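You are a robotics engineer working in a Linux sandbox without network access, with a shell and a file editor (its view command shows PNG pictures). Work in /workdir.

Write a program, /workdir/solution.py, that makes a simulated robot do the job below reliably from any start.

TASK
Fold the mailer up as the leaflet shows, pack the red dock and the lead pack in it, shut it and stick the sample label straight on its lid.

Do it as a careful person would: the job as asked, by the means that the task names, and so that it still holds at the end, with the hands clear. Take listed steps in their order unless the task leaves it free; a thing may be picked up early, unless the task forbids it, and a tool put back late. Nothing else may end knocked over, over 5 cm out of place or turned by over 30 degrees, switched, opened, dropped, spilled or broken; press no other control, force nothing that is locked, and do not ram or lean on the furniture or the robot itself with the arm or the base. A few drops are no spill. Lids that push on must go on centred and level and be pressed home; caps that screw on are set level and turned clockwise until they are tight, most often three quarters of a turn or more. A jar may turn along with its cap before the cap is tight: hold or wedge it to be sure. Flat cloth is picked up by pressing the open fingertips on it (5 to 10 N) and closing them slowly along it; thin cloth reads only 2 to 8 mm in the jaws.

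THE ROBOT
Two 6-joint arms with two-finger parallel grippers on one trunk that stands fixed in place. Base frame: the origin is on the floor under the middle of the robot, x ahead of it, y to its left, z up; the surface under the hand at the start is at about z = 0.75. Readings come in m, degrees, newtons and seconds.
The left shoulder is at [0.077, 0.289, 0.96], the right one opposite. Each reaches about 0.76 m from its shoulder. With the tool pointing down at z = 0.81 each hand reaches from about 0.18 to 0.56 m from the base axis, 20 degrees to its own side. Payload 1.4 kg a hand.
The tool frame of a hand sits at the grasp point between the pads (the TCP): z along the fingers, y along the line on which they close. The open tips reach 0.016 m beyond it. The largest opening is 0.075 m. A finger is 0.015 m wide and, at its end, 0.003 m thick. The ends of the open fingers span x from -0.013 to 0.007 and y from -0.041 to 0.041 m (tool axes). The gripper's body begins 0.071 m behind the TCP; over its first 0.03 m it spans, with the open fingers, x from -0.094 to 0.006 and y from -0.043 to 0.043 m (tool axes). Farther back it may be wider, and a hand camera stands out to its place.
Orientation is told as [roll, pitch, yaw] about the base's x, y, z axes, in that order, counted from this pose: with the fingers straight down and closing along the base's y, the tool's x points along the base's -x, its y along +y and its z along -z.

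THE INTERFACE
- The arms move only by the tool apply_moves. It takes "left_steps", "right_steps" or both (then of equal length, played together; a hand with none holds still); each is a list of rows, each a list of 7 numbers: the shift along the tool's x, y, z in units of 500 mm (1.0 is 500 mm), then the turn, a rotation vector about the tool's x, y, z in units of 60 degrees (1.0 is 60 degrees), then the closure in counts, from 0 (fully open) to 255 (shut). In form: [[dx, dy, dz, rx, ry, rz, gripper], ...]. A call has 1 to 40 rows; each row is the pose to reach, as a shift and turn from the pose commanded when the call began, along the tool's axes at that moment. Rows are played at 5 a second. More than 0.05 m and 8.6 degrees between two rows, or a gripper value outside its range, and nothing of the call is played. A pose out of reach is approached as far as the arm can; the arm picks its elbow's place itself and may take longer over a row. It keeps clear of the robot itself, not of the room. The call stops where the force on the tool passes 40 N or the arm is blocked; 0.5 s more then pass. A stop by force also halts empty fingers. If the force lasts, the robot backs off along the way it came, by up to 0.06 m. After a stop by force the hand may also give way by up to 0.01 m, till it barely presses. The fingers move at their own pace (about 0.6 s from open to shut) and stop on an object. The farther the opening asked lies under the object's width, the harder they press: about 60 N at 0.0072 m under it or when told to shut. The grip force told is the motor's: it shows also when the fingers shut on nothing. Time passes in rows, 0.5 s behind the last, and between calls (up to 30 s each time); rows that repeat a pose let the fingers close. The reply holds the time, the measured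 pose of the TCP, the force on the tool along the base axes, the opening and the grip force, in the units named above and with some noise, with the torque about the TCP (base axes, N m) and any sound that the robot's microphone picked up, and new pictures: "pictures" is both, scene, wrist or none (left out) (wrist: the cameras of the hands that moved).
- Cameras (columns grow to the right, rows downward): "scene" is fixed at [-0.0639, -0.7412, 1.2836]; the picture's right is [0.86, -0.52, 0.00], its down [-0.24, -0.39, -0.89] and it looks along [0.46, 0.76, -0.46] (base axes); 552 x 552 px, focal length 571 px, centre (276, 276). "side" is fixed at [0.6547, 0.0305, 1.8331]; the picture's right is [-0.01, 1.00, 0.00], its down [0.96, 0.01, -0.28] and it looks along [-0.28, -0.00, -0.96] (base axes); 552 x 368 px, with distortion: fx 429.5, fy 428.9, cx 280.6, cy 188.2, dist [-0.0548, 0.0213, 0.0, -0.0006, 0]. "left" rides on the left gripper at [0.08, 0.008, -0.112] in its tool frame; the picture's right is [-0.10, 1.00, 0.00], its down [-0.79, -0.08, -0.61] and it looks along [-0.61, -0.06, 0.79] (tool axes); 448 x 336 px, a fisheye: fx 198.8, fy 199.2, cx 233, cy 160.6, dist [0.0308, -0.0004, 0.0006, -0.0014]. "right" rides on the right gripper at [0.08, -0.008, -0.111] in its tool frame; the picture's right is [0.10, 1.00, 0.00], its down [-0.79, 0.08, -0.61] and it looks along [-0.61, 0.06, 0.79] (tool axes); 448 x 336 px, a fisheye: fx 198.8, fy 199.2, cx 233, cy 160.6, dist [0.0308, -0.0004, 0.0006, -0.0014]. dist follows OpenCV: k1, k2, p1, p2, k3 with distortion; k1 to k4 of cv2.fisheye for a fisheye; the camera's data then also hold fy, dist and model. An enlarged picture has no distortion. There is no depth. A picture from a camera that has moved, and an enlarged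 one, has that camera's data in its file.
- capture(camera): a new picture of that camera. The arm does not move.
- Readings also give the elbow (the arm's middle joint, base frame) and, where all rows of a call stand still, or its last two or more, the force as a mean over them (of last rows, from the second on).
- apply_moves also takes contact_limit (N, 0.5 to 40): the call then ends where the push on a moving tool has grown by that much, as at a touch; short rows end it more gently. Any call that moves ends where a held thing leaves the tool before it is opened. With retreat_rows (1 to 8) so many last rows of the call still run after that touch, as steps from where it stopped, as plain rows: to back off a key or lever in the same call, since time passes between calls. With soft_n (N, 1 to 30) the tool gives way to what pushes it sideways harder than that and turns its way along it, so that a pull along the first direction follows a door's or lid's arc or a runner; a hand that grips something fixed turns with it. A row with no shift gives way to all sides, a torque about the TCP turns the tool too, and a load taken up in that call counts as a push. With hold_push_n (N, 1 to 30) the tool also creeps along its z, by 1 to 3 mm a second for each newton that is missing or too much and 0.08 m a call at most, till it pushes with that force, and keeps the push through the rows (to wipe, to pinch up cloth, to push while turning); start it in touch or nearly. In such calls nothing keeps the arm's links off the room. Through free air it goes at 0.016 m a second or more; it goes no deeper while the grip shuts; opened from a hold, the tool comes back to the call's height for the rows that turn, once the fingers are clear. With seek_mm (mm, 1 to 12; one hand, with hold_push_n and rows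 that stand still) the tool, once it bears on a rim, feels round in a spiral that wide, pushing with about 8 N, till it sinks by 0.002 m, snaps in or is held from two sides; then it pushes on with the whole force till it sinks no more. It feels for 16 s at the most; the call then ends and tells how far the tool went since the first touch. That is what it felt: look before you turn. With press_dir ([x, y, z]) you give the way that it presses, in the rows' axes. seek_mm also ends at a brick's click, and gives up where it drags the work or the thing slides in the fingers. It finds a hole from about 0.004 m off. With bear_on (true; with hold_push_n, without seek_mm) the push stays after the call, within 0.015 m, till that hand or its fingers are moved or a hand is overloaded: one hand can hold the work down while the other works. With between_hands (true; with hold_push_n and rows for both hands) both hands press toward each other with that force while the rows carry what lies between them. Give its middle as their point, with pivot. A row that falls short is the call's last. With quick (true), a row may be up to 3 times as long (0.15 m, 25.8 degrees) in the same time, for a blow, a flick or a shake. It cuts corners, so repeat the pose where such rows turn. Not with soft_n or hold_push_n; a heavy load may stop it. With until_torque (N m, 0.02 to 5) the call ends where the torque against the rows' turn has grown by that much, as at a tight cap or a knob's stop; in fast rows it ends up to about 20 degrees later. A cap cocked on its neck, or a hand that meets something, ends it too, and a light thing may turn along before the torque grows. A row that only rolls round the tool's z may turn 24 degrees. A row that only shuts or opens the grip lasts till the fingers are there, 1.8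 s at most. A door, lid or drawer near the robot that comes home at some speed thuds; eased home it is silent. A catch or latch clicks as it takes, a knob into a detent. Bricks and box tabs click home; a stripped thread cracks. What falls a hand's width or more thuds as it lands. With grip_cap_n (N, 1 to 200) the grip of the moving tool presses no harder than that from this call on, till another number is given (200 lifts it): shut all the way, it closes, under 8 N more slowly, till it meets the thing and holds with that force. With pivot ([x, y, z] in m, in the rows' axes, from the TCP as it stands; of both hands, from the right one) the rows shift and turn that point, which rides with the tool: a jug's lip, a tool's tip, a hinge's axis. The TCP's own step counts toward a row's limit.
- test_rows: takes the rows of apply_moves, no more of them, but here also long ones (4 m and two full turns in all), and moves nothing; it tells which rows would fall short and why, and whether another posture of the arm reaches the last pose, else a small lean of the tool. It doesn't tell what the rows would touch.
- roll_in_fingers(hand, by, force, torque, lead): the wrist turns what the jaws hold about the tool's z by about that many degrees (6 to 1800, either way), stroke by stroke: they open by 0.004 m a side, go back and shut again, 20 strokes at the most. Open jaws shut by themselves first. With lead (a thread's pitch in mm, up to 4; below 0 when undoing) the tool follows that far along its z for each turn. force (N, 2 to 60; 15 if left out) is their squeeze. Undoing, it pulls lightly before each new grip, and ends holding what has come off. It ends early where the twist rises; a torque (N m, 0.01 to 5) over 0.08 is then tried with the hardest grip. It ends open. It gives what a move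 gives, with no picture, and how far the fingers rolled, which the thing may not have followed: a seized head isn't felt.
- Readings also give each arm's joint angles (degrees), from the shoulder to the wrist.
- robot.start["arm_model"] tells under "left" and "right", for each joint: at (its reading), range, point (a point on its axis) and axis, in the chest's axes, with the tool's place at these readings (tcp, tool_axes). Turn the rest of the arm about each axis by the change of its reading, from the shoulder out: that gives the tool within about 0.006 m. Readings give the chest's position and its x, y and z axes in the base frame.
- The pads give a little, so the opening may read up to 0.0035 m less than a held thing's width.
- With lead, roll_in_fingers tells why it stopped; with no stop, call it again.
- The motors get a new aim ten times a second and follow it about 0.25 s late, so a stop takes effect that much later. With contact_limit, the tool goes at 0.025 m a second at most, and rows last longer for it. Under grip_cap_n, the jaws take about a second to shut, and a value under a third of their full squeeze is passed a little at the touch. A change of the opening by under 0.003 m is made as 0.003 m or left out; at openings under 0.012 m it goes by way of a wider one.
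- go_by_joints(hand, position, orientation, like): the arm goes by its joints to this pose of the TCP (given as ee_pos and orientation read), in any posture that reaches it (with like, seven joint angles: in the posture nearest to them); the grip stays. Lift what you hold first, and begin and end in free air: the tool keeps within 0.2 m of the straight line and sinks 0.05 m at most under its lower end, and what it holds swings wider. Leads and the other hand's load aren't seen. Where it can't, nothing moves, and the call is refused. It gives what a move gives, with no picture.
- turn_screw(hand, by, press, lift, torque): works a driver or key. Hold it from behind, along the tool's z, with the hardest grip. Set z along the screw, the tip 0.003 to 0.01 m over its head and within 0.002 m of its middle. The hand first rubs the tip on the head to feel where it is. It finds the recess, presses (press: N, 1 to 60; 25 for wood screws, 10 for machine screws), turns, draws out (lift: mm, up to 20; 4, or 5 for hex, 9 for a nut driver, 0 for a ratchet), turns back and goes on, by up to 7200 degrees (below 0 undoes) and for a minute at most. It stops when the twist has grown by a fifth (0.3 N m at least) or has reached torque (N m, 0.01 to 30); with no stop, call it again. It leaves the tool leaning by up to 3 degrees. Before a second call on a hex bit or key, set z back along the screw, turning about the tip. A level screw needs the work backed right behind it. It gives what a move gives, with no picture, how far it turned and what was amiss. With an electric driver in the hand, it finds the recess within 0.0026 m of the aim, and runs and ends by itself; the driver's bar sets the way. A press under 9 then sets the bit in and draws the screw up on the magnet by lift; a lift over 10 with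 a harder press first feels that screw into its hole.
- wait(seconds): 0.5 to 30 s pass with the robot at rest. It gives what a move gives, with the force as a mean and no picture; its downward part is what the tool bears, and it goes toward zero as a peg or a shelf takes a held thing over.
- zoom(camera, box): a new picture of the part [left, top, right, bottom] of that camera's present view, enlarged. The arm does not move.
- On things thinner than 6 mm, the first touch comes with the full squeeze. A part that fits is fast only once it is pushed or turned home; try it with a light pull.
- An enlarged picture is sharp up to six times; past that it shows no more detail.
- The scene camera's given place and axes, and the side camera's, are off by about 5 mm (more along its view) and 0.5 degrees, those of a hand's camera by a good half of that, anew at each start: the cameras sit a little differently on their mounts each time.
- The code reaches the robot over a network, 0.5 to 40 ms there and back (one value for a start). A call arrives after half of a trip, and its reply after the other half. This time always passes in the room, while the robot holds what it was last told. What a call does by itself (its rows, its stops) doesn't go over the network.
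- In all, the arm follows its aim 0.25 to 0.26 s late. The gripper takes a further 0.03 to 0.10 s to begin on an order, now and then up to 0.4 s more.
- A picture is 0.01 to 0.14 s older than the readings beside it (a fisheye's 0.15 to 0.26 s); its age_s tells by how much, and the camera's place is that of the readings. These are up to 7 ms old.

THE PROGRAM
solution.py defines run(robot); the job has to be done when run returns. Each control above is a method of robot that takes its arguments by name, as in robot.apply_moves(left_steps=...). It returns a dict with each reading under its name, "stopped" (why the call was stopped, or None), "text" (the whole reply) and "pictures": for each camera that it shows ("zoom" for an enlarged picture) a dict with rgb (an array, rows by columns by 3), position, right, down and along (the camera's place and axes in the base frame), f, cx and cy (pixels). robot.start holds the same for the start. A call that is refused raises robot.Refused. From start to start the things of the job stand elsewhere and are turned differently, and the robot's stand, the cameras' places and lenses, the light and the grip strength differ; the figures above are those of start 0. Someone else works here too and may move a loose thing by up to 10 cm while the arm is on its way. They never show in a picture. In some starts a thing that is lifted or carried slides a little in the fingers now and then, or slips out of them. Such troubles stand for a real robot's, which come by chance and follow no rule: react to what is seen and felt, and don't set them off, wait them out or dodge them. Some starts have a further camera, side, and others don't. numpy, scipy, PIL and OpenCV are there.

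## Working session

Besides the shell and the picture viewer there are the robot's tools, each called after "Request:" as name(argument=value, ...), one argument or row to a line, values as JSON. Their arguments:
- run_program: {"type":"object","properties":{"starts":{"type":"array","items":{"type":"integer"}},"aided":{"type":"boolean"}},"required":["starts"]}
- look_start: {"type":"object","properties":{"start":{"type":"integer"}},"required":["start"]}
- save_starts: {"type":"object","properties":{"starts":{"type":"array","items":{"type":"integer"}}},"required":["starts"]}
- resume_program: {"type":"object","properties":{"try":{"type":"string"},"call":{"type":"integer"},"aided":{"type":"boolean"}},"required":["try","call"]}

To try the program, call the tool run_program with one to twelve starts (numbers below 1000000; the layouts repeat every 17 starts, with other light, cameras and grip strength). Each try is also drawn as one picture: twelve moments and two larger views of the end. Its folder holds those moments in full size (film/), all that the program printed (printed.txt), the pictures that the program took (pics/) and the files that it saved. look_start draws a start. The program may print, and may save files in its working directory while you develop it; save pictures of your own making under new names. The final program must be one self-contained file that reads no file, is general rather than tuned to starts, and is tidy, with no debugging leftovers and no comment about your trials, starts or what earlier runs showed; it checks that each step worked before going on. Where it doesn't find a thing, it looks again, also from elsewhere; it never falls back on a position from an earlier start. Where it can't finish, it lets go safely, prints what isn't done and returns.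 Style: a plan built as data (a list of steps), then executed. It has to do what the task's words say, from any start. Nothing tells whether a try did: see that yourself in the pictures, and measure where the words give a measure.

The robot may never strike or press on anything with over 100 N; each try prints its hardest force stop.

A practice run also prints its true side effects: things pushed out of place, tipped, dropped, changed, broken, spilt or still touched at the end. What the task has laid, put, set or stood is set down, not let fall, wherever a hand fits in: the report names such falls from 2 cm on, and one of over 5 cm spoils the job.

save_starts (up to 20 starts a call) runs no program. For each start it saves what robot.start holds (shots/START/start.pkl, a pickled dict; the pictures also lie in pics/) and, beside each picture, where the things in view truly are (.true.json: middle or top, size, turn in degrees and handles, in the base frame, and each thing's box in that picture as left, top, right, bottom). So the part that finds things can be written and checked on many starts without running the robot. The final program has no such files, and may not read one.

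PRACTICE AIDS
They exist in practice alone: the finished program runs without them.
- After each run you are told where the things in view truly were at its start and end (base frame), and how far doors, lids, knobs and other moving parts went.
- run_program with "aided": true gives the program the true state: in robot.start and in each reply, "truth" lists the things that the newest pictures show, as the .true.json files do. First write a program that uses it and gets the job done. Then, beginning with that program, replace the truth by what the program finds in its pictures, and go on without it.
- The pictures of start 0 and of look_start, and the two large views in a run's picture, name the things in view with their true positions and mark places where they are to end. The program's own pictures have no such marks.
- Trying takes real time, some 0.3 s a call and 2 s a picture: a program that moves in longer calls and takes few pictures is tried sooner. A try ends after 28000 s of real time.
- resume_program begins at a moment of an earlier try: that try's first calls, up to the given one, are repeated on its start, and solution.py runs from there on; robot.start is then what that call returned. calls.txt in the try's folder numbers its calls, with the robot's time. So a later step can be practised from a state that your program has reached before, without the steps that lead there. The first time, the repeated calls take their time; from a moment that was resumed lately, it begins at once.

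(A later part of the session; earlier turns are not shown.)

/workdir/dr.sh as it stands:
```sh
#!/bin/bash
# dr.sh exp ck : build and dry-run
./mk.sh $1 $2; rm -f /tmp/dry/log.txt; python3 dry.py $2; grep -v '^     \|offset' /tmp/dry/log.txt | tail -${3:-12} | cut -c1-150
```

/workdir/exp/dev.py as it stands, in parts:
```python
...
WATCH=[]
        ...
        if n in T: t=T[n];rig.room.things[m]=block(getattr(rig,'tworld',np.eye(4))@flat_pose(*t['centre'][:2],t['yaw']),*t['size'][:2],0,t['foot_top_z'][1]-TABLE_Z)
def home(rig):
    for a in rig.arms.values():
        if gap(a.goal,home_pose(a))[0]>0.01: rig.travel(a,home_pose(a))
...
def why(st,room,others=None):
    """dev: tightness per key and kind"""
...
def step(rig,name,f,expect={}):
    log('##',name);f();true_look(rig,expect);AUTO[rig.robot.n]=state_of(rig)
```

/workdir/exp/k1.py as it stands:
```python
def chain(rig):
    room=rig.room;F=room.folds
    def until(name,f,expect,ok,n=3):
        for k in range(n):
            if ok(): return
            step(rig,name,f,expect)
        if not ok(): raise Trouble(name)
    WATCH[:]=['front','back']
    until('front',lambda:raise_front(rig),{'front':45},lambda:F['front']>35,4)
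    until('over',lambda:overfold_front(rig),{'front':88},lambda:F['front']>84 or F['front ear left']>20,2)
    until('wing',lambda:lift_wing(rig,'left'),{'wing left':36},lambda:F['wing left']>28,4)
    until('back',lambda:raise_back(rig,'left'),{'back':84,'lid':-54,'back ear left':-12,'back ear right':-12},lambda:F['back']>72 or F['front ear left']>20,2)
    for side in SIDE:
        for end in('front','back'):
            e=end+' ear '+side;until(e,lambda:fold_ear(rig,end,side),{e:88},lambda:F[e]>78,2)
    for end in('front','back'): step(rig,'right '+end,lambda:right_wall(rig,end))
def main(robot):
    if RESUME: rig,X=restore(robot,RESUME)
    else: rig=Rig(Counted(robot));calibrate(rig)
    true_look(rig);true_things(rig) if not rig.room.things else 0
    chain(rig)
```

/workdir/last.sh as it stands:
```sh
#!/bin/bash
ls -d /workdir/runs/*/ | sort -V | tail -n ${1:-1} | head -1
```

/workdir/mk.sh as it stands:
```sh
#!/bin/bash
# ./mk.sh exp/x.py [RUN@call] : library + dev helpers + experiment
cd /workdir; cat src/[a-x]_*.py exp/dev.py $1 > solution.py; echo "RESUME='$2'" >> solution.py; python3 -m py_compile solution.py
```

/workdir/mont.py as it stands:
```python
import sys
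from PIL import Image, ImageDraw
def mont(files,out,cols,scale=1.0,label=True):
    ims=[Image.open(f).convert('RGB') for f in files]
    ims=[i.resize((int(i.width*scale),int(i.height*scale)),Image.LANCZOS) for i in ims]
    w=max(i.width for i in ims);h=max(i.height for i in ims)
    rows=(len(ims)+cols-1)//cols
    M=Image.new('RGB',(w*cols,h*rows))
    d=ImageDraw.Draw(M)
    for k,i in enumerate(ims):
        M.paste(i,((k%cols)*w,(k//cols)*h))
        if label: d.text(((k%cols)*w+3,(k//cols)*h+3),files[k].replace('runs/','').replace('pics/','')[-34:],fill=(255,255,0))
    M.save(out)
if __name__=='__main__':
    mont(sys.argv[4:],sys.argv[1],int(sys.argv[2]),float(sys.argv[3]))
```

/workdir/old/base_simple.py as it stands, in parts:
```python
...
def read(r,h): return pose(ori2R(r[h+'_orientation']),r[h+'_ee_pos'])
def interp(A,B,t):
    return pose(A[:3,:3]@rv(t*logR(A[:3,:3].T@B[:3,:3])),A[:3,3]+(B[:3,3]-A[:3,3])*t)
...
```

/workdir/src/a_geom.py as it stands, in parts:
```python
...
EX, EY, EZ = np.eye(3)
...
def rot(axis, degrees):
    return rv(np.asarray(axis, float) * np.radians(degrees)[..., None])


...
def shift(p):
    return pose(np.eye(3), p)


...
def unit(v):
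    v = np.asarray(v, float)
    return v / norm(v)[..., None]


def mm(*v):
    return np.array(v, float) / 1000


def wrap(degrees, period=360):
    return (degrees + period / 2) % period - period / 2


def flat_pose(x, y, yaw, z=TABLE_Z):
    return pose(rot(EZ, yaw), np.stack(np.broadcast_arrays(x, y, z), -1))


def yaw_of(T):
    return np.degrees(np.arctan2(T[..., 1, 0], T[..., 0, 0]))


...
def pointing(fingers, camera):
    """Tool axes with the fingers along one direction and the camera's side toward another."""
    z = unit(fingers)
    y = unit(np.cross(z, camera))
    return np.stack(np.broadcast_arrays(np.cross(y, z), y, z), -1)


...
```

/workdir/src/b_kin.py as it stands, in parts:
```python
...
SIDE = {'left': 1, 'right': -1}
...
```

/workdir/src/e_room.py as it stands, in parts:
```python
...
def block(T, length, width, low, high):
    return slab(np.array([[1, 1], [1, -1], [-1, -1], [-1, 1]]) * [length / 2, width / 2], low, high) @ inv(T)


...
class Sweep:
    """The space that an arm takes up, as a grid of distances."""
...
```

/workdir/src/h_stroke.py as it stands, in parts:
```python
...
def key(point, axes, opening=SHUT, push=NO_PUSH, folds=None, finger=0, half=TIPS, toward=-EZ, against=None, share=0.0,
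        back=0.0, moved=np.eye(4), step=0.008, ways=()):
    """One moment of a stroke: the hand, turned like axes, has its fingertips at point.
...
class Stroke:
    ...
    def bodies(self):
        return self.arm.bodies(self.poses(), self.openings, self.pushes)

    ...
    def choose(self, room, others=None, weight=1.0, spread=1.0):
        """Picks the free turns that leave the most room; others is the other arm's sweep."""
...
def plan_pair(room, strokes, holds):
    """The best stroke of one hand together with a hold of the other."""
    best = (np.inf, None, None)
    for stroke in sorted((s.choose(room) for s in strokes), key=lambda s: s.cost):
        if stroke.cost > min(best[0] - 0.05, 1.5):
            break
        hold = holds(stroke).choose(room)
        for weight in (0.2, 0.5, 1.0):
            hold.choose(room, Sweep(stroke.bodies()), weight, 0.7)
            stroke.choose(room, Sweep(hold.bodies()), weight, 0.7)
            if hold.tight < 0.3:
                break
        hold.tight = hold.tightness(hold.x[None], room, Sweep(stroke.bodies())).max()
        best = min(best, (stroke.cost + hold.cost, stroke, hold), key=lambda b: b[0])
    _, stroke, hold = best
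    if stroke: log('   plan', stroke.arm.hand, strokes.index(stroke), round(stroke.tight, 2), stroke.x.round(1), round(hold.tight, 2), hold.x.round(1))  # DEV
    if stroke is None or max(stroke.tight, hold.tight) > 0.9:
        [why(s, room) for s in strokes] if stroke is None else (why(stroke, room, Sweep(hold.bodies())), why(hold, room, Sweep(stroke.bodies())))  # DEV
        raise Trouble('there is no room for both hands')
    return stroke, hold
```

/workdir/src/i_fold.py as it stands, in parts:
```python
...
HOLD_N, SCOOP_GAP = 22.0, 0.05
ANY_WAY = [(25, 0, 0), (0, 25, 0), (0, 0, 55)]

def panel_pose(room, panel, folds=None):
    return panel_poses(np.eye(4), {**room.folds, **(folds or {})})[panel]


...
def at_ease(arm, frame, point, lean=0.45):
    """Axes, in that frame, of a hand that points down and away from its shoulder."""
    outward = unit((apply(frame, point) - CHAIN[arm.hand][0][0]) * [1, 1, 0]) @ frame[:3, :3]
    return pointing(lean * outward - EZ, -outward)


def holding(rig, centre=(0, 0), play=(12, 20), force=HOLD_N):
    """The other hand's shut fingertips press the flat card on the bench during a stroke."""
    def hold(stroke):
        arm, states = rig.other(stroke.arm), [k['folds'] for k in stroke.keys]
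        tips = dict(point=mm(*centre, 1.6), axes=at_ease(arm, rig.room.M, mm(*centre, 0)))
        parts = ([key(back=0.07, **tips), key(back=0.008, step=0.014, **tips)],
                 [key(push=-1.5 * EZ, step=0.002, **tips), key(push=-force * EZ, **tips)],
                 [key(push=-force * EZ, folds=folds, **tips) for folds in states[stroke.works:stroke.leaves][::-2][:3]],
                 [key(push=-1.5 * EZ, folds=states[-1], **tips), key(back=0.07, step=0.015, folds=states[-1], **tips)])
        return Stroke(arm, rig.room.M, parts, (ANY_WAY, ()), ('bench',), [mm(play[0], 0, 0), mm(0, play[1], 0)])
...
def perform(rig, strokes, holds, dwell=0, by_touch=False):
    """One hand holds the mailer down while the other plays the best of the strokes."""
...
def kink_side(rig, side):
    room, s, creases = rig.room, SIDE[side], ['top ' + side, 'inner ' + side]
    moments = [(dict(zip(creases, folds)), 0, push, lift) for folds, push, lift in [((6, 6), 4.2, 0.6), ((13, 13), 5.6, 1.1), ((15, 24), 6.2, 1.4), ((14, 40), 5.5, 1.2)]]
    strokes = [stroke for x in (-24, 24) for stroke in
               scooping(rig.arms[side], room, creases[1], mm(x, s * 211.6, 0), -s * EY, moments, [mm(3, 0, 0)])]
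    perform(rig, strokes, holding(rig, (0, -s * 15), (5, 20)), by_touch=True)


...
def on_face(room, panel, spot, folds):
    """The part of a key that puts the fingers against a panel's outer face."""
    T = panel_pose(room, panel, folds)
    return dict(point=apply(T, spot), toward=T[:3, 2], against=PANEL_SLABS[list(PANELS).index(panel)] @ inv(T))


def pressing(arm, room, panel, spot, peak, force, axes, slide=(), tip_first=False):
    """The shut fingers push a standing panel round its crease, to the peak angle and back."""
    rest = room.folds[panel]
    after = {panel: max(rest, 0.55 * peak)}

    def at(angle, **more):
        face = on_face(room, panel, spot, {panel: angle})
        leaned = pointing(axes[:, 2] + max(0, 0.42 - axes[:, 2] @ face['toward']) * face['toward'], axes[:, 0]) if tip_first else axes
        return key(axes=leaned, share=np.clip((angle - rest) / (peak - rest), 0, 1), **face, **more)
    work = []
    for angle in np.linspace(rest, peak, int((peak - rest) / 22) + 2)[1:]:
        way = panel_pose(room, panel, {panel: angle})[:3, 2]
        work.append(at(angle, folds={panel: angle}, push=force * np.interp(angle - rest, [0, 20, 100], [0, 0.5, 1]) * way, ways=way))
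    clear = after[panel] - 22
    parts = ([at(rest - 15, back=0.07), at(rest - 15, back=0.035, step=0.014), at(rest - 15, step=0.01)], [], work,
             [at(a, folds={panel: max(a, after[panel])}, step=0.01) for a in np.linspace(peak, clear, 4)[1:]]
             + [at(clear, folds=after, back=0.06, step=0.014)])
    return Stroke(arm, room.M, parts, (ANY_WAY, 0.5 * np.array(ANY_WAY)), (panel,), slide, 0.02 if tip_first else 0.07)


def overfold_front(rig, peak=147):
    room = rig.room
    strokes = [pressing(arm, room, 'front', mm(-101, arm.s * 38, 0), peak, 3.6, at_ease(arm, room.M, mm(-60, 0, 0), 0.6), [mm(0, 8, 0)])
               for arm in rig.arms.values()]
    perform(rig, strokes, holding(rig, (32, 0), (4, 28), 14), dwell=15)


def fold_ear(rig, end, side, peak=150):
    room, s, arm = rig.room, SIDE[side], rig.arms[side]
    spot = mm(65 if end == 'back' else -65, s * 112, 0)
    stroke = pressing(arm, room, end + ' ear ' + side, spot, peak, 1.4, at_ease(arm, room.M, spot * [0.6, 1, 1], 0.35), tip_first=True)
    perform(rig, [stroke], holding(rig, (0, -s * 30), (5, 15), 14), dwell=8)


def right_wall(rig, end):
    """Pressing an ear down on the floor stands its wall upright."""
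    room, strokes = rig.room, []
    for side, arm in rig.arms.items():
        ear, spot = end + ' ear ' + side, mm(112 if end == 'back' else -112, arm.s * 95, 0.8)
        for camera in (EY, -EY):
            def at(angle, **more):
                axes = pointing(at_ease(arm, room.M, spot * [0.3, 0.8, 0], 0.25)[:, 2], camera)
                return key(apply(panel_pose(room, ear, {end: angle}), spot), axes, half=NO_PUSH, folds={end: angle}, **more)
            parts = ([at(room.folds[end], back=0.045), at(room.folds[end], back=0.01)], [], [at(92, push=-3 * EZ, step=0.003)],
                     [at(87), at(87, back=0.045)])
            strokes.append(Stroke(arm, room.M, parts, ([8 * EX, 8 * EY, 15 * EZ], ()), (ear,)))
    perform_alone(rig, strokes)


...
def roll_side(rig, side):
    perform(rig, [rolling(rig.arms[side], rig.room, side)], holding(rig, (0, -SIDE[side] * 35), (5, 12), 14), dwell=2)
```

View /workdir/runs/052_start3/film.png

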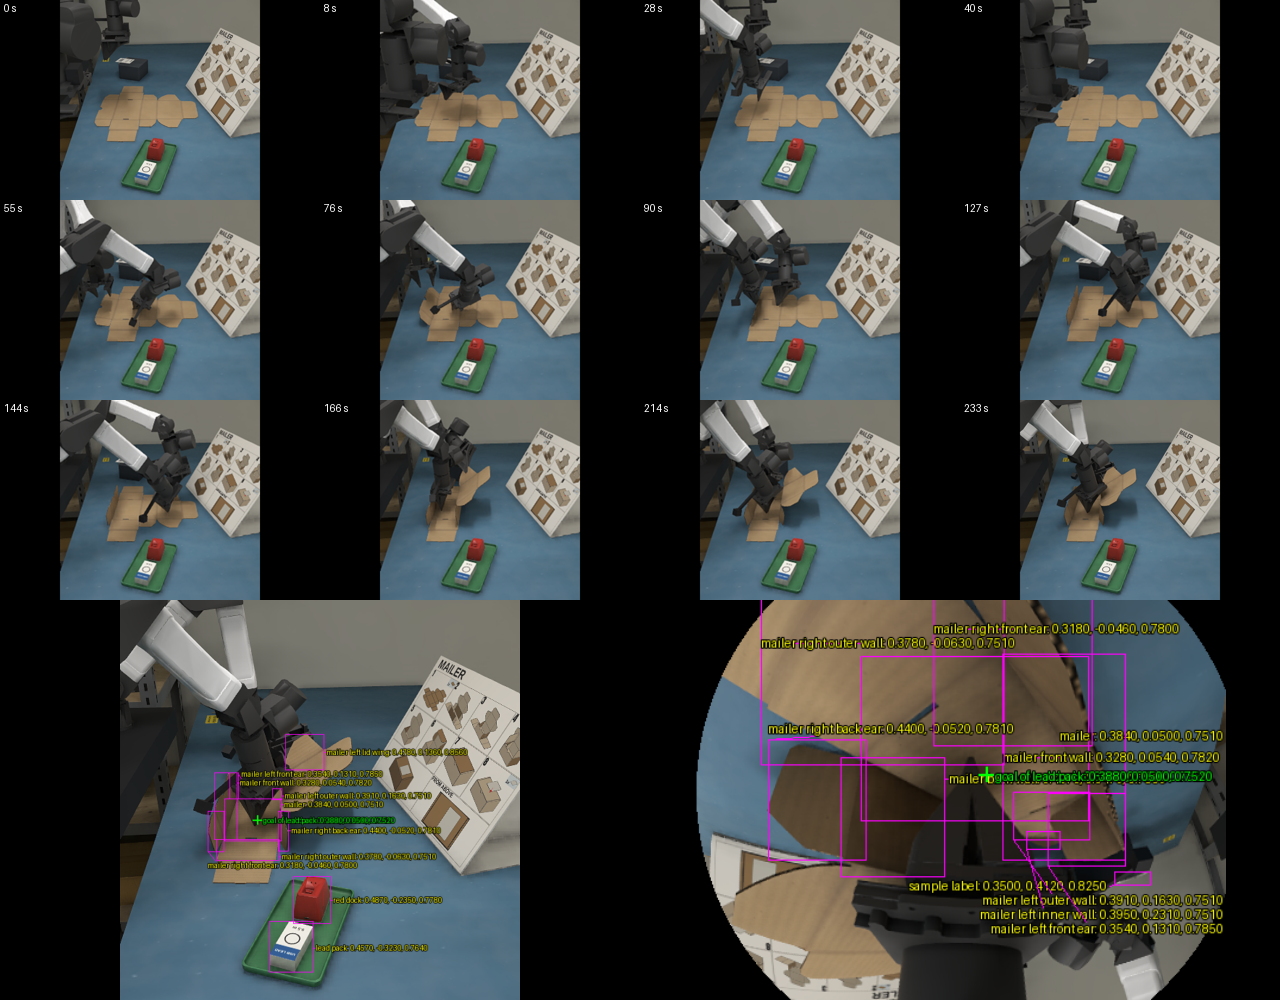

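```bash
cd /workdir && grep -A14 '^## back$' runs/052_start0/log.txt | cut -c1-130; python3 - <<'E'
import json,glob
for f in glob.glob('shots/3/pics/*.true.json'):
    T=json.load(open(f))['things'];print(f,[t['name'] for t in T if not t['name'].startswith('mailer')])
print([t for t in T if 'label' in t['name']])
E
cat exp/lib.py; python3 mont.py v/a.png 4 0.7 $(for i in 0 1 2 3 4 5 6 7 8 9 10 11 12 13 14 15 16; do ls shots/$i/pics/*side.png; done)
```

```text
## back
   plan left 1 0.15 [-0.8] 0.17 [-0.4  0.1  0.6  1.   0.4]
   offset [-3.3 -0.2 -0.6]
     6 @90 [6. 2. 7.] [0.] 6/1 [8. 0.] 87/6 w 1 0
     7 @91 [5. 3. 7.] [0.9] 24/-4 [25. -4.] 87/24 w 1 0
     8 @92 [8. 3. 5.] [1.7] 52/-26 [ 50. -22.] 87/52 w 1 0
     9 @93 [8. 3. 7.] [0.8] 77/-44 [ 75. -41.] 87/77 w 1 0
     10 @94 [9. 3. 8.] [-0.5] 101/-62 [ 98. -57.] 87/101 w 1 0
     11 @95 [5. 2. 8.] [-2.] 120/-75 [120. -74.] 87/120 w 1 0
     12 @96 [1. 2. 4.] [-2.9] 135/-84 [138. -87.] 87/135 w 1 0
     13 @97 [-4.  1. -5.] [-3.4] 140/-83 [153. -98.] 87/140 w 1 0
     13 @98 [-4.  1. -5.] [-2.5] 141/-84 [153. -98.] 87/141 w 1 0
     13 @99 [-3.  2. -4.] [-1.7] 141/-84 [153. -98.] 87/141 w 1 0
== @102 t194 back=75 front=87 FEL=-7 FER=-7 lid=-50 WL=44 M [370.  57.] -13.0
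## front ear left
shots/3/pics/000_side.true.json ['red dock', 'lead pack', 'sample label']
shots/3/pics/000_scene.true.json ['red dock', 'lead pack', 'sample label']
shots/3/pics/000_right.true.json ['red dock', 'lead pack', 'sample label']
shots/3/pics/000_left.true.json ['red dock', 'lead pack', 'sample label']
[{'name': 'sample label', 'centre': [0.351, 0.412, 0.825], 'size': [0.06, 0.08, 0.0], 'yaw': -112.0, 'tilt': 0, 'foot_top_z': [0.824, 0.826], 'box': [380, 81, 428, 141]}]
import glob,pickle,json,os,time,sys
for _f in sorted(glob.glob('/workdir/src/[a-x]_*.py')): exec(compile(open(_f).read(),_f,'exec'))
exec(open('/workdir/exp/dev.py').read())
def shot(i):
    s=pickle.load(open(f'/workdir/shots/{i}/start.pkl','rb'));T={}
    for f in glob.glob(f'/workdir/shots/{i}/pics/*.true.json'):
        for t in json.load(open(f))['things']: T[t['name']]=t
    return s,T
```

View /workdir/v/a.png

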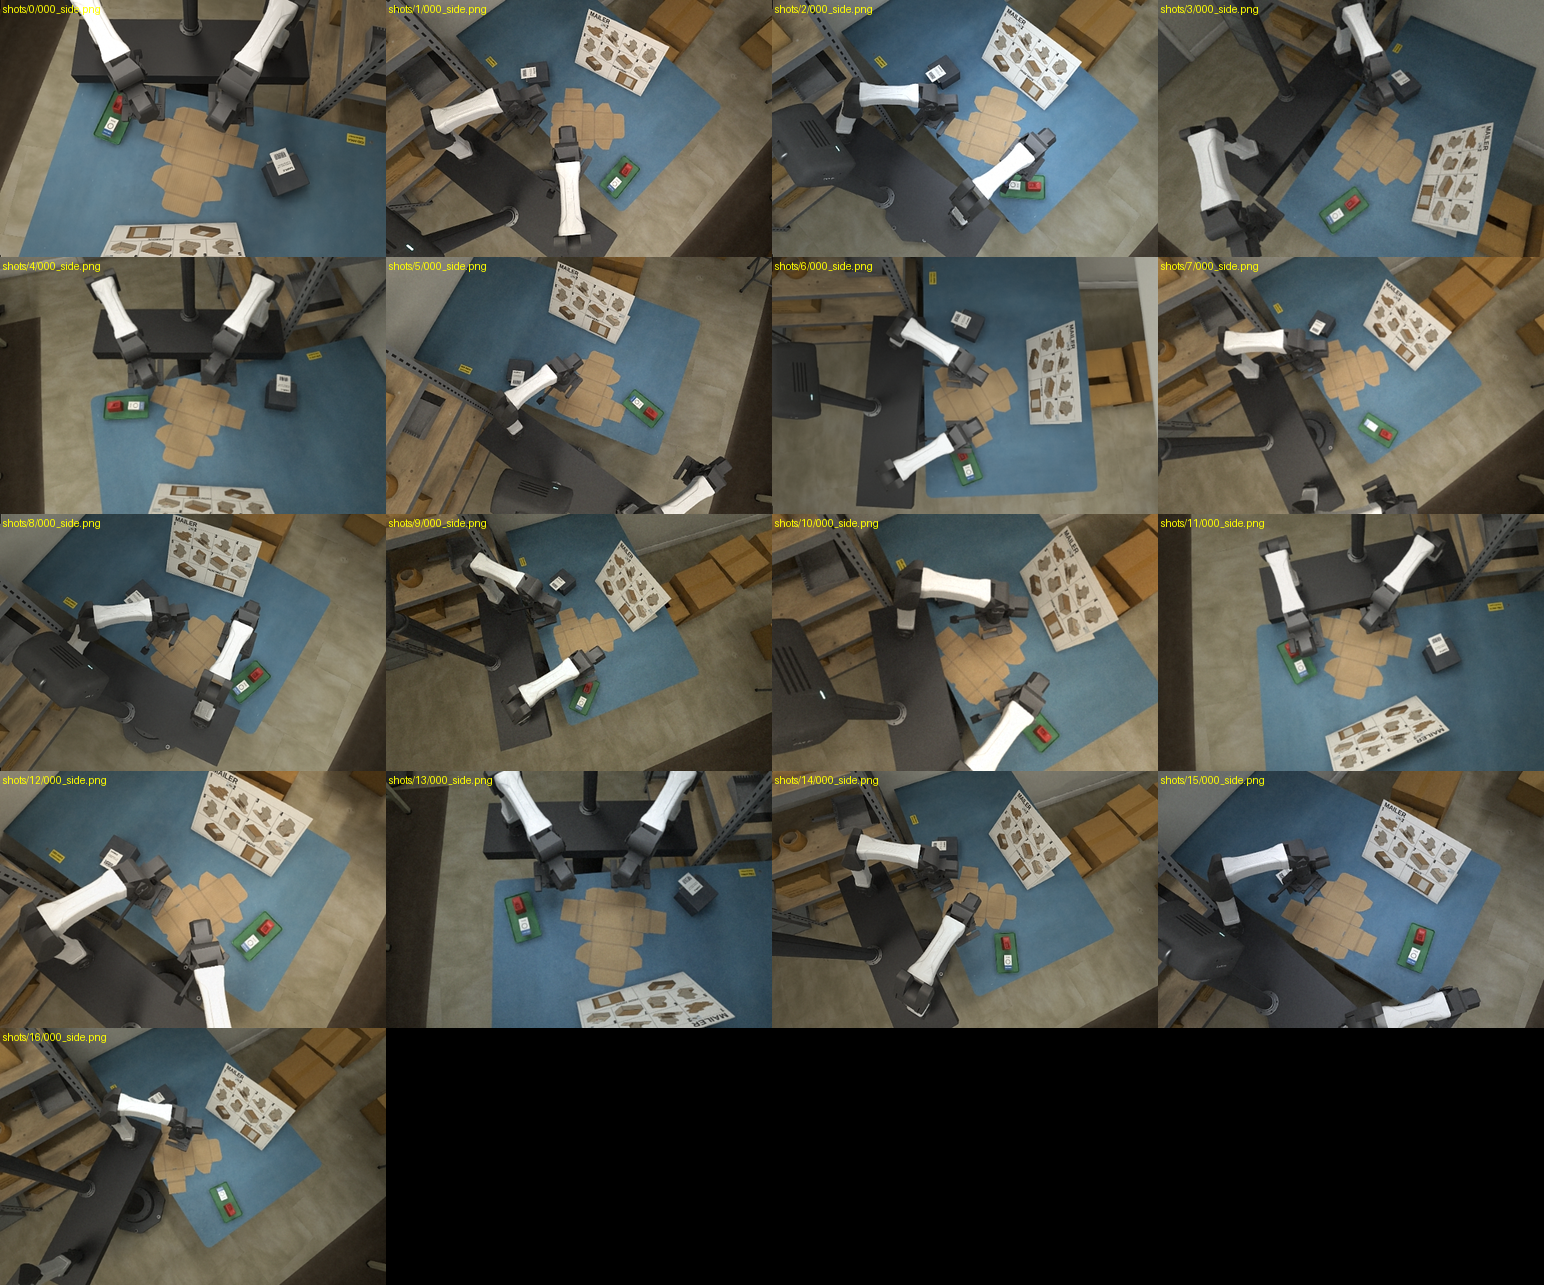

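```bash
cd /workdir && python3 - <<'E'
import re
s=open('src/i_fold.py').read()
s=s.replace('''def pressing(arm, room, panel, spot, peak, force, axes, slide=(), tip_first=False):
    """The shut fingers push a standing panel round its crease, to the peak angle and back."""''','''def pressing(arm, room, panel, spot, peak, force, axes, slide=(), reach=0.07, freedom=1.0):
    """The shut fingers, turned like axes(angle), push a standing panel round its crease, to the peak angle and back."""''')
s=s.replace('''        face = on_face(room, panel, spot, {panel: angle})
        leaned = pointing(axes[:, 2] + max(0, 0.42 - axes[:, 2] @ face['toward']) * face['toward'], axes[:, 0]) if tip_first else axes
        return key(axes=leaned, share=np.clip((angle - rest) / (peak - rest), 0, 1), **face, **more)
''','''        return key(axes=axes(angle), share=np.clip((angle - rest) / (peak - rest), 0, 1), **on_face(room, panel, spot, {panel: angle}), **more)
''')
s=s.replace('''(ANY_WAY, 0.5 * np.array(ANY_WAY)), (panel,), slide, 0.02 if tip_first else 0.07)''','''(freedom * ANY_WAY, 0.5 * ANY_WAY), (panel,), slide, reach)''')
s=s.replace("ANY_WAY = [(25, 0, 0), (0, 25, 0), (0, 0, 55)]","ANY_WAY = np.diag([25.0, 25.0, 55.0])")
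s=s.replace("peak, 3.6, at_ease(arm, room.M, mm(-60, 0, 0), 0.6), [mm(0, 8, 0)])","peak, 3.6, lambda _: at_ease(arm, room.M, mm(-60, 0, 0), 0.6), [mm(0, 8, 0)])")
a=s.index('def fold_ear');b=s.index('def right_wall')
s=s[:a]+'''def fold_ear(rig, end, side, peak=148):
    """The ear is pushed low down and with the very tips, which leaves its wall standing."""
    room, s, arm, ear = rig.room, SIDE[side], rig.arms[side], end + ' ear ' + side
    spot, strokes = mm(65 if end == 'back' else -65, s * 112, 0), []
    for swing in (-1, 0, 1):
        def axes(angle):
            fingers, toward = unit([0.2, -s * np.interp(angle, [20, 110], [0.9 if end == 'back' else 0.4, 0.3]), -1]), panel_pose(room, ear, {ear: angle})[:3, 2]
            fingers += max(0, np.interp(angle, [0, 60], [0.1, 0.42]) - fingers @ toward) * toward
            return pointing(fingers, rot(EZ, swing * np.interp(angle, [30, 140], [20, 70])) @ -EX)
        strokes.append(pressing(arm, room, ear, spot, peak, 1.4, axes, reach=0.025, freedom=0.5))
    perform(rig, strokes, holding(rig, (0, -s * 30), (5, 15), 14), dwell=8)


'''+s[b:]
open('src/i_fold.py','w').write(s)
d=open('exp/dev.py').read()
d=d.replace("def home(rig):","""    t=T['sample label'];y=wrap(t['yaw']+90-yaw_of(rig.room.M),180)+yaw_of(rig.room.M)
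    rig.room.things['feeder']=block(getattr(rig,'tworld',np.eye(4))@flat_pose(*t['centre'][:2],y)@shift(mm(40,0,0)),0.115,0.105,0,0.075)
def home(rig):""")
open('exp/dev.py','w').write(d)
k=open('exp/k1.py').read().replace(' if not rig.room.things else 0','')
open('exp/k1.py','w').write(k)
E
time ./dr.sh exp/k1.py 052_start0@115 30;./dr.sh exp/k1.py 052_start3@114 30
```

```text
dry ok, t=66 
## back ear left
   plan left 1 0.3 [ 0.5 -1.4  0.8  0.  -0.1 -0.2] 0.04 [ 1.1  0.8 -0.5 -0.2 -0.5]
## front ear right
   plan right 0 0.58 [ 1.1  2.5 -0.9 -0.3 -1.1  1.1] 0.0 [-0.4 -0.   0.  -0.1  0.1]
## back ear right
   plan right 2 0.12 [ 1.  -0.1 -0.5  0.7  0.5 -0.2] 0.04 [-0.6  0.4  0.5 -0.1 -0.2]
## right front
   plan left 0 0.0 [0. 0. 0.]
## right back
   plan left 0 0.0 [0. 0. 0.]
dry ok, t=0 
## back ear left
   plan left 2 1.56 [-0.2 -0.5  1.5 -0.7  0.8 -0.3] 0.91 [ 0.4  0.3 -0.1 -0.3 -0.1]
why left [-0.2 -0.5  1.5 -0.7  0.8 -0.3]
  key 3 room 0.5 ball22@[ 61. 131.  35.] strain 0.0  other 0.0
  key 4 room 0.5 ball55@[ 24. 243. 106.] strain 0.0  other 0.0
  key 5 room 0.4 ball22@[ 25. 121.  40.] strain 0.0  other 0.0
  key 9 room 0.2  strain 0.0  other 0.6
  key 10 room 0.0  strain 0.5 [ 18.  30. 127.   4.  77. 115.] other 1.4
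why right [ 0.4  0.3 -0.1 -0.3 -0.1]
  key 1 room 0.0  strain 0.0  other 0.9
  key 2 room 0.0  strain 0.0  other 0.7
  key 3 room 0.0  strain 0.0  other 0.7
  key 4 room 0.0  strain 0.0  other 0.7
  key 5 room 0.0  strain 0.0  other 0.7
  key 6 room 0.0  strain 0.0  other 0.7
  key 7 room 0.0  strain 0.0  other 0.7
(rig)
  File "solution.py", line 1375, in <lambda>
    e=end+' ear '+side;until(e,lambda:fold_ear(rig,end,side),{e:88},lambda:F[e]>78,2)
  File "solution.py", line 1190, in fold_ear
    perform(rig, strokes, holding(rig, (0, -s * 30), (5, 15), 14), dwell=8)
  File "solution.py", line 1032, in perform
    stroke, hold = plan_pair(rig.room, strokes, holds)
  File "solution.py", line 994, in plan_pair
    raise Trouble('there is no room for both hands')
sol.Trouble: there is no room for both hands

real	0m7.632s
user	0m6.697s
sys	0m0.417s
```

```bash
cd /workdir && python3 - <<'E'
s=open('src/h_stroke.py').read()
s=s.replace('''    best = (np.inf, None, None)
    for stroke in sorted((s.choose(room) for s in strokes), key=lambda s: s.cost):
''','''    best = (np.inf, None, None)
    likely = {arm: Sweep(holds(stroke).choose(room).bodies()) for arm, stroke in {s.arm: s for s in strokes}.items()}
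    for stroke in sorted((s.choose(room, likely[s.arm], 0.15) for s in strokes), key=lambda s: s.cost):
''')
s=s.replace("[why(s, room) for s in strokes] if stroke is None else (why(stroke, room, Sweep(hold.bodies())), why(hold, room, Sweep(stroke.bodies())))  # DEV","[why(s, room, likely[s.arm]) for s in strokes]  # DEV")
open('src/h_stroke.py','w').write(s)
E
./dr.sh exp/k1.py 052_start3@114 34
```

```text
dry ok, t=70 
## back ear left
   plan left 2 0.56 [-0.5 -0.9  1.   0.6 -0.4 -1.4] 0.05 [0. 0. 0. 0. 0.]
## front ear right
   plan right 0 0.51 [ 1.2  1.7 -0.8 -0.3 -0.9  0.5] 0.0 [0. 0. 0. 0. 0.]
## back ear right
   plan right 1 0.84 [ 1.  -0.7 -2.2 -0.8  0.5  0. ] 0.53 [-1.   0.2 -0.2 -0.5 -0.7]
## right front
   plan left 0 0.0 [0. 0. 0.]
## right back
   plan left 0 0.0 [0. 0. 0.]
```

```bash
cd /workdir && cat >> exp/k1.py <<'E'
    F=rig.room.folds;WATCH[:]=['front','back']
    for side in('left',):
        for k in range(3):
            if F['top '+side]+F['inner '+side]<14: step(rig,'kink',lambda:kink_side(rig,side),{'inner '+side:20})
        step(rig,'roll',lambda:roll_side(rig,side))
E
./dr.sh exp/k1.py 052_start0@115 6
```

```text
dry ok, t=83 
  File "solution.py", line 1033, in perform
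    stroke, hold = plan_pair(rig.room, strokes, holds)
  File "solution.py", line 995, in plan_pair
    raise Trouble('there is no room for both hands')
sol.Trouble: there is no room for both hands
```

Request:
resume_program(
  try="052_start0",
  call=115,
  aided=true,
)

```text
start 0: the program ran to its end; ended at 367 s after 68 calls; force stops 0; side effects: none; picture: runs/053_start0/film.png
truly, at the start (base frame, m): mailer middle [0.377, 0.041, 0.751], turned -106.0 degrees; red dock middle [0.244, -0.265, 0.778], turned -106.0 degrees; mailer inside top [0.381, 0.04, 0.752], turned -106.0 degrees; lead pack middle [0.332, -0.296, 0.764], turned -112.0 degrees; sample label middle [0.466, 0.32, 0.825], turned -70.0 degrees; mailer right inner wall middle [0.327, -0.133, 0.751], turned to -0.0 degrees (shut 90.0, open 0.0); mailer right wall top middle [0.336, -0.1, 0.751], turned to -0.0 degrees (shut 90.0, open 0.0); mailer right outer wall middle [0.346, -0.067, 0.751], turned to -0.0 degrees (shut 90.0, open 0.0); mailer right front ear middle [0.271, -0.033, 0.751], turned to -0.0 degrees (shut 90.0, open 0.0); mailer left front ear middle [0.326, 0.161, 0.751], turned to -0.0 degrees (shut 90.0, open 0.0); mailer front wall middle [0.297, 0.064, 0.751], turned to 0.0 degrees (shut 90.0, open 0.0); mailer right back ear middle [0.427, -0.078, 0.751], turned to 0.0 degrees (shut 90.0, open 0.0); mailer left outer wall middle [0.407, 0.15, 0.751], turned to -0.0 degrees (shut 90.0, open 0.0); sample tray middle [0.286, -0.28, 0.756], turned -109.0 degrees; mailer left wall top middle [0.417, 0.183, 0.751], turned to -0.0 degrees (shut 90.0, open 0.0); mailer left inner wall middle [0.426, 0.215, 0.751], turned to -0.0 degrees (shut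 90.0, open 0.0)
truly, at the end (base frame, m): mailer middle [0.377, 0.043, 0.751], turned -106.0 degrees; red dock middle [0.244, -0.265, 0.778], turned -106.0 degrees; mailer inside top [0.381, 0.041, 0.752], turned -106.0 degrees; lead pack middle [0.332, -0.296, 0.764], turned -112.0 degrees; sample label middle [0.466, 0.32, 0.825], turned -70.0 degrees; mailer left inner wall middle [0.425, 0.214, 0.763], turned to 20.3 degrees (shut 90.0, open 0.0); mailer right front ear middle [0.326, -0.027, 0.782], turned to 84.5 degrees (shut 90.0, open 0.0); mailer front wall middle [0.327, 0.057, 0.783], turned to 87.6 degrees (shut 90.0, open 0.0); mailer right back ear middle [0.391, -0.044, 0.786], turned to 86.8 degrees (shut 90.0, open 0.0); mailer left wall top middle [0.417, 0.184, 0.752], turned to 1.2 degrees (shut 90.0, open 0.0); mailer back wall middle [0.434, 0.027, 0.782], turned to 75.3 degrees (shut 90.0, open 0.0); mailer left outer wall middle [0.408, 0.151, 0.751], turned to 0.5 degrees (shut 90.0, open 0.0); mailer right outer wall middle [0.347, -0.066, 0.751], turned to 0.0 degrees (shut 90.0, open 0.0); mailer left front ear middle [0.37, 0.128, 0.782], turned to 84.9 degrees (shut 90.0, open 0.0); mailer lid middle [0.485, 0.012, 0.834], turned to -50.3 degrees (shut 90.0, open 0.0); mailer left back ear middle [0.435, 0.111, 0.786], turned to 81.4 degrees (shut 90.0, open 0.0)
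truly, parts that move: mailer right inner wall turns from 90 (shut) to 0 (open) degrees: -0 at the start, -0 to -0 on the way, -0 at the end; mailer right wall top turns from 90 (shut) to 0 (open) degrees: -0 at the start, -0 to -0 on the way, 0 at the end; mailer right outer wall turns from 90 (shut) to 0 (open) degrees: -0 at the start, -0 to -0 on the way, 0 at the end; mailer right front ear turns from 90 (shut) to 0 (open) degrees: -0 at the start, -18.5 to 142.8 on the way, 84.5 at the end; mailer left front ear turns from 90 (shut) to 0 (open) degrees: -0 at the start, -18.5 to 142.7 on the way, 84.9 at the end; mailer front wall turns from 90 (shut) to 0 (open) degrees: 0 at the start, 0 to 146.1 on the way, 87.6 at the end; mailer right back ear turns from 90 (shut) to 0 (open) degrees: 0 at the start, -8.1 to 147.1 on the way, 86.8 at the end; mailer left outer wall turns from 90 (shut) to 0 (open) degrees: -0 at the start, -0 to 6 on the way, 0.5 at the end
```

```bash
cd /workdir && cat $(./last.sh)/log.txt | cut -c1-140
```

```text
== @116 t223 back=75 front=80 FEL=85 FER=-7 lid=-50 WL=44 M [370.  57.] -13.0
## back ear left
   plan left 2 0.29 [ 0.6 -1.5  0.7  0.7  1.  -0.7] 0.05 [ 1.1  0.7 -0.2 -0.5 -0.5]
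     3 @120 [10.  1.  4.] [0.] 26 [20.] 80/82 w 0 0
     4 @121 [ 5. -1.  2.] [-1.1] 42 [42.] 80/76 w 0 0
     5 @122 [-0. -3.  4.] [-1.4] 55 [63.] 80/75 w 0 0
     6 @123 [2. 0. 3.] [-1.] 81 [84.] 80/74 w 0 0
     7 @124 [ 1. -1.  3.] [-1.] 102 [105.] 80/72 w 0 0
     8 @125 [-0. -2.  0.] [-1.] 120 [127.] 80/64 w 0 0
     9 @126 [-1. -2. -0.] [-0.7] 143 [148.] 80/61 w 0 0
== @129 t254 back=61 BEL=84 front=80 FEL=85 FER=-7 lid=-50 WL=44 M [370.  57.] -13.0
## front ear right
   plan right 2 0.89 [ 2.2  0.2  2.6  0.5  0.5 -0.3] 0.31 [-0.4  0.1  0.2 -0.2  0.1]
     3 @132 [-6. -4.  0.] [0.] 33 [12.] 92/61 w 0 0
     4 @133 [-2.  0.  1.] [-0.6] 45 [32.] 92/61 w 0 0
     5 @134 [3. 4. 3.] [-0.8] 55 [51.] 91/61 w 0 0
     6 @135 [-2. -1. -0.] [-0.2] 77 [71.] 87/61 w 0 0
     7 @136 [-1. -2. -1.] [-0.4] 97 [90.] 86/61 w 0 0
     8 @137 [ 0. -0. -1.] [-0.8] 111 [109.] 82/61 w 0 0
     9 @138 [-1. -2. -2.] [-0.9] 128 [129.] 79/61 w 0 0
     10 @139 [-3. -2. -2.] [-1.1] 143 [148.] 78/61 w 0 0
== @142 t284 back=61 BEL=84 front=77 FEL=85 FER=84 lid=-50 WL=44 M [370.  57.] -13.0
## back ear right
   plan right 1 0.55 [ 1.  -1.6 -0.2 -0.8  0.7  0.3] 0.0 [-0.4  0.2  0.1 -0.2 -0. ]
     3 @144 [12.  7. 10.] [0.] 16 [20.] 77/58 w 0 0
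     4 @145 [7. 2. 4.] [-0.4] 38 [42.] 77/60 w 0 0
     5 @146 [ 2. -0.  1.] [-0.7] 61 [63.] 77/60 w 0 0
     6 @147 [ 1. -5. -3.] [-0.9] 93 [84.] 77/61 w 0 0
     7 @148 [-1. -0. -1.] [-1.6] 110 [105.] 77/62 w 0 0
     8 @149 [0. 1. 1.] [-1.6] 128 [127.] 77/62 w 0 0
     9 @150 [ 3. -1. -0.] [-1.4] 147 [148.] 77/61 w 0 0
== @153 t312 back=61 BEL=84 BER=87 front=77 FEL=85 FER=84 lid=-50 WL=44 M [370.  57.] -13.0
## right front
   plan left 0 0.0 [0. 0. 0.]
     2 @156 [ 1.  1. -0.] [] 92 [92] 92/61 w 0 0
== @157 t321 back=61 BEL=84 BER=87 front=88 FEL=85 FER=84 lid=-50 WL=44 M [370.  57.] -13.0
## right back
   plan left 0 0.0 [0. 0. 0.]
     2 @159 [ 3. -3. -0.] [] 86 [92] 88/86 w 0 0
== @160 t328 back=75 BEL=81 BER=87 front=88 FEL=85 FER=84 lid=-50 WL=44 M [370.  57.] -13.0
## kink
   plan left 1 0.47 [ 1.9 -0.5  0.2  0.4  0.5] 0.0 [0. 0. 0. 0. 0.]
   offset [-3.   4.4 -0.2]
     4 @165 [1. 7. 2.] [0.] 2/2 [6 6] 88/75 w 50 50
     5 @166 [2. 6. 4.] [0.2] 11/11 [13 13] 88/75 w 50 50
     6 @167 [2. 6. 2.] [0.3] 15/22 [15 24] 88/75 w 50 50
     7 @168 [ 9. 18.  8.] [-0.2] -2/5 [14 40] 88/75 w 50 50
     7 @169 [13. 15. 10.] [-2.1] -2/5 [14 40] 88/75 w 50 50
     7 @170 [15. 10. 10.] [-3.2] -2/5 [14 40] 88/75 w 50 50
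== @172 t350 back=75 BEL=81 BER=87 front=88 FEL=85 FER=84 IL=5 lid=-50 TL=-2 WL=44 M [370.  57.] -13.0
## kink
   plan left 1 0.45 [ 2.  -0.1  0.5 -0.4  0.8] 0.0 [0. 0. 0. 0. 0.]
   offset [-4.5  4.1  0. ]
     4 @176 [1. 7. 2.] [0.] 1/8 [6 6] 88/75 w 50 50
     5 @177 [2. 6. 2.] [0.1] 7/16 [13 13] 88/75 w 50 50
     6 @178 [2. 8. 2.] [-0.2] 14/28 [15 24] 88/75 w 50 50
     7 @179 [ 9. 12.  7.] [-1.] 13/46 [14 40] 88/75 w 50 50
     7 @180 [10. 10.  7.] [-2.] 11/43 [14 40] 88/75 w 50 50
     7 @181 [10.  9.  7.] [-2.7] 11/42 [14 40] 88/75 w 50 50
== @183 t367 back=75 BEL=81 BER=87 front=88 FEL=85 FER=84 IL=20 lid=-50 WL=44 M [370.  58.] -13.0
## roll
why left [-0.4 -3.4  1.5  1.6  1.7]
  key 1 room 1.2 ball40@[-165.  231.   20.] strain 0.0  other 0.0
  key 2 room 2.0 ball13@[-18. 258.  74.] strain 0.0  other 0.0
  key 3 room 1.6 ball40@[-155.  198.   14.] strain 0.0  other 0.0
  key 9 room 0.0  strain 0.0  other 0.9
  key 10 room 0.0  strain 0.0  other 0.9
  key 11 room 0.0  strain 0.0  other 1.5
  key 12 room 0.0  strain 0.0  other 1.5
  key 13 room 0.0  strain 0.0  other 1.4
  key 14 room 0.0  strain 0.0  other 1.3
  key 15 room 0.0  strain 0.0  other 1.3
  key 16 room 0.0  strain 0.0  other 0.9
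"solution.py", line 1387, in <lambda>
    step(rig,'roll',lambda:roll_side(rig,side))
  File "solution.py", line 1243, in roll_side
    perform(rig, [rolling(rig.arms[side], rig.room, side)], holding(rig, (0, -SIDE[side] * 35), (5, 12), 14), dwell=2)
  File "solution.py", line 1033, in perform
    stroke, hold = plan_pair(rig.room, strokes, holds)
  File "solution.py", line 995, in plan_pair
    raise Trouble('there is no room for both hands')
<run_path>.Trouble: there is no room for both hands
```

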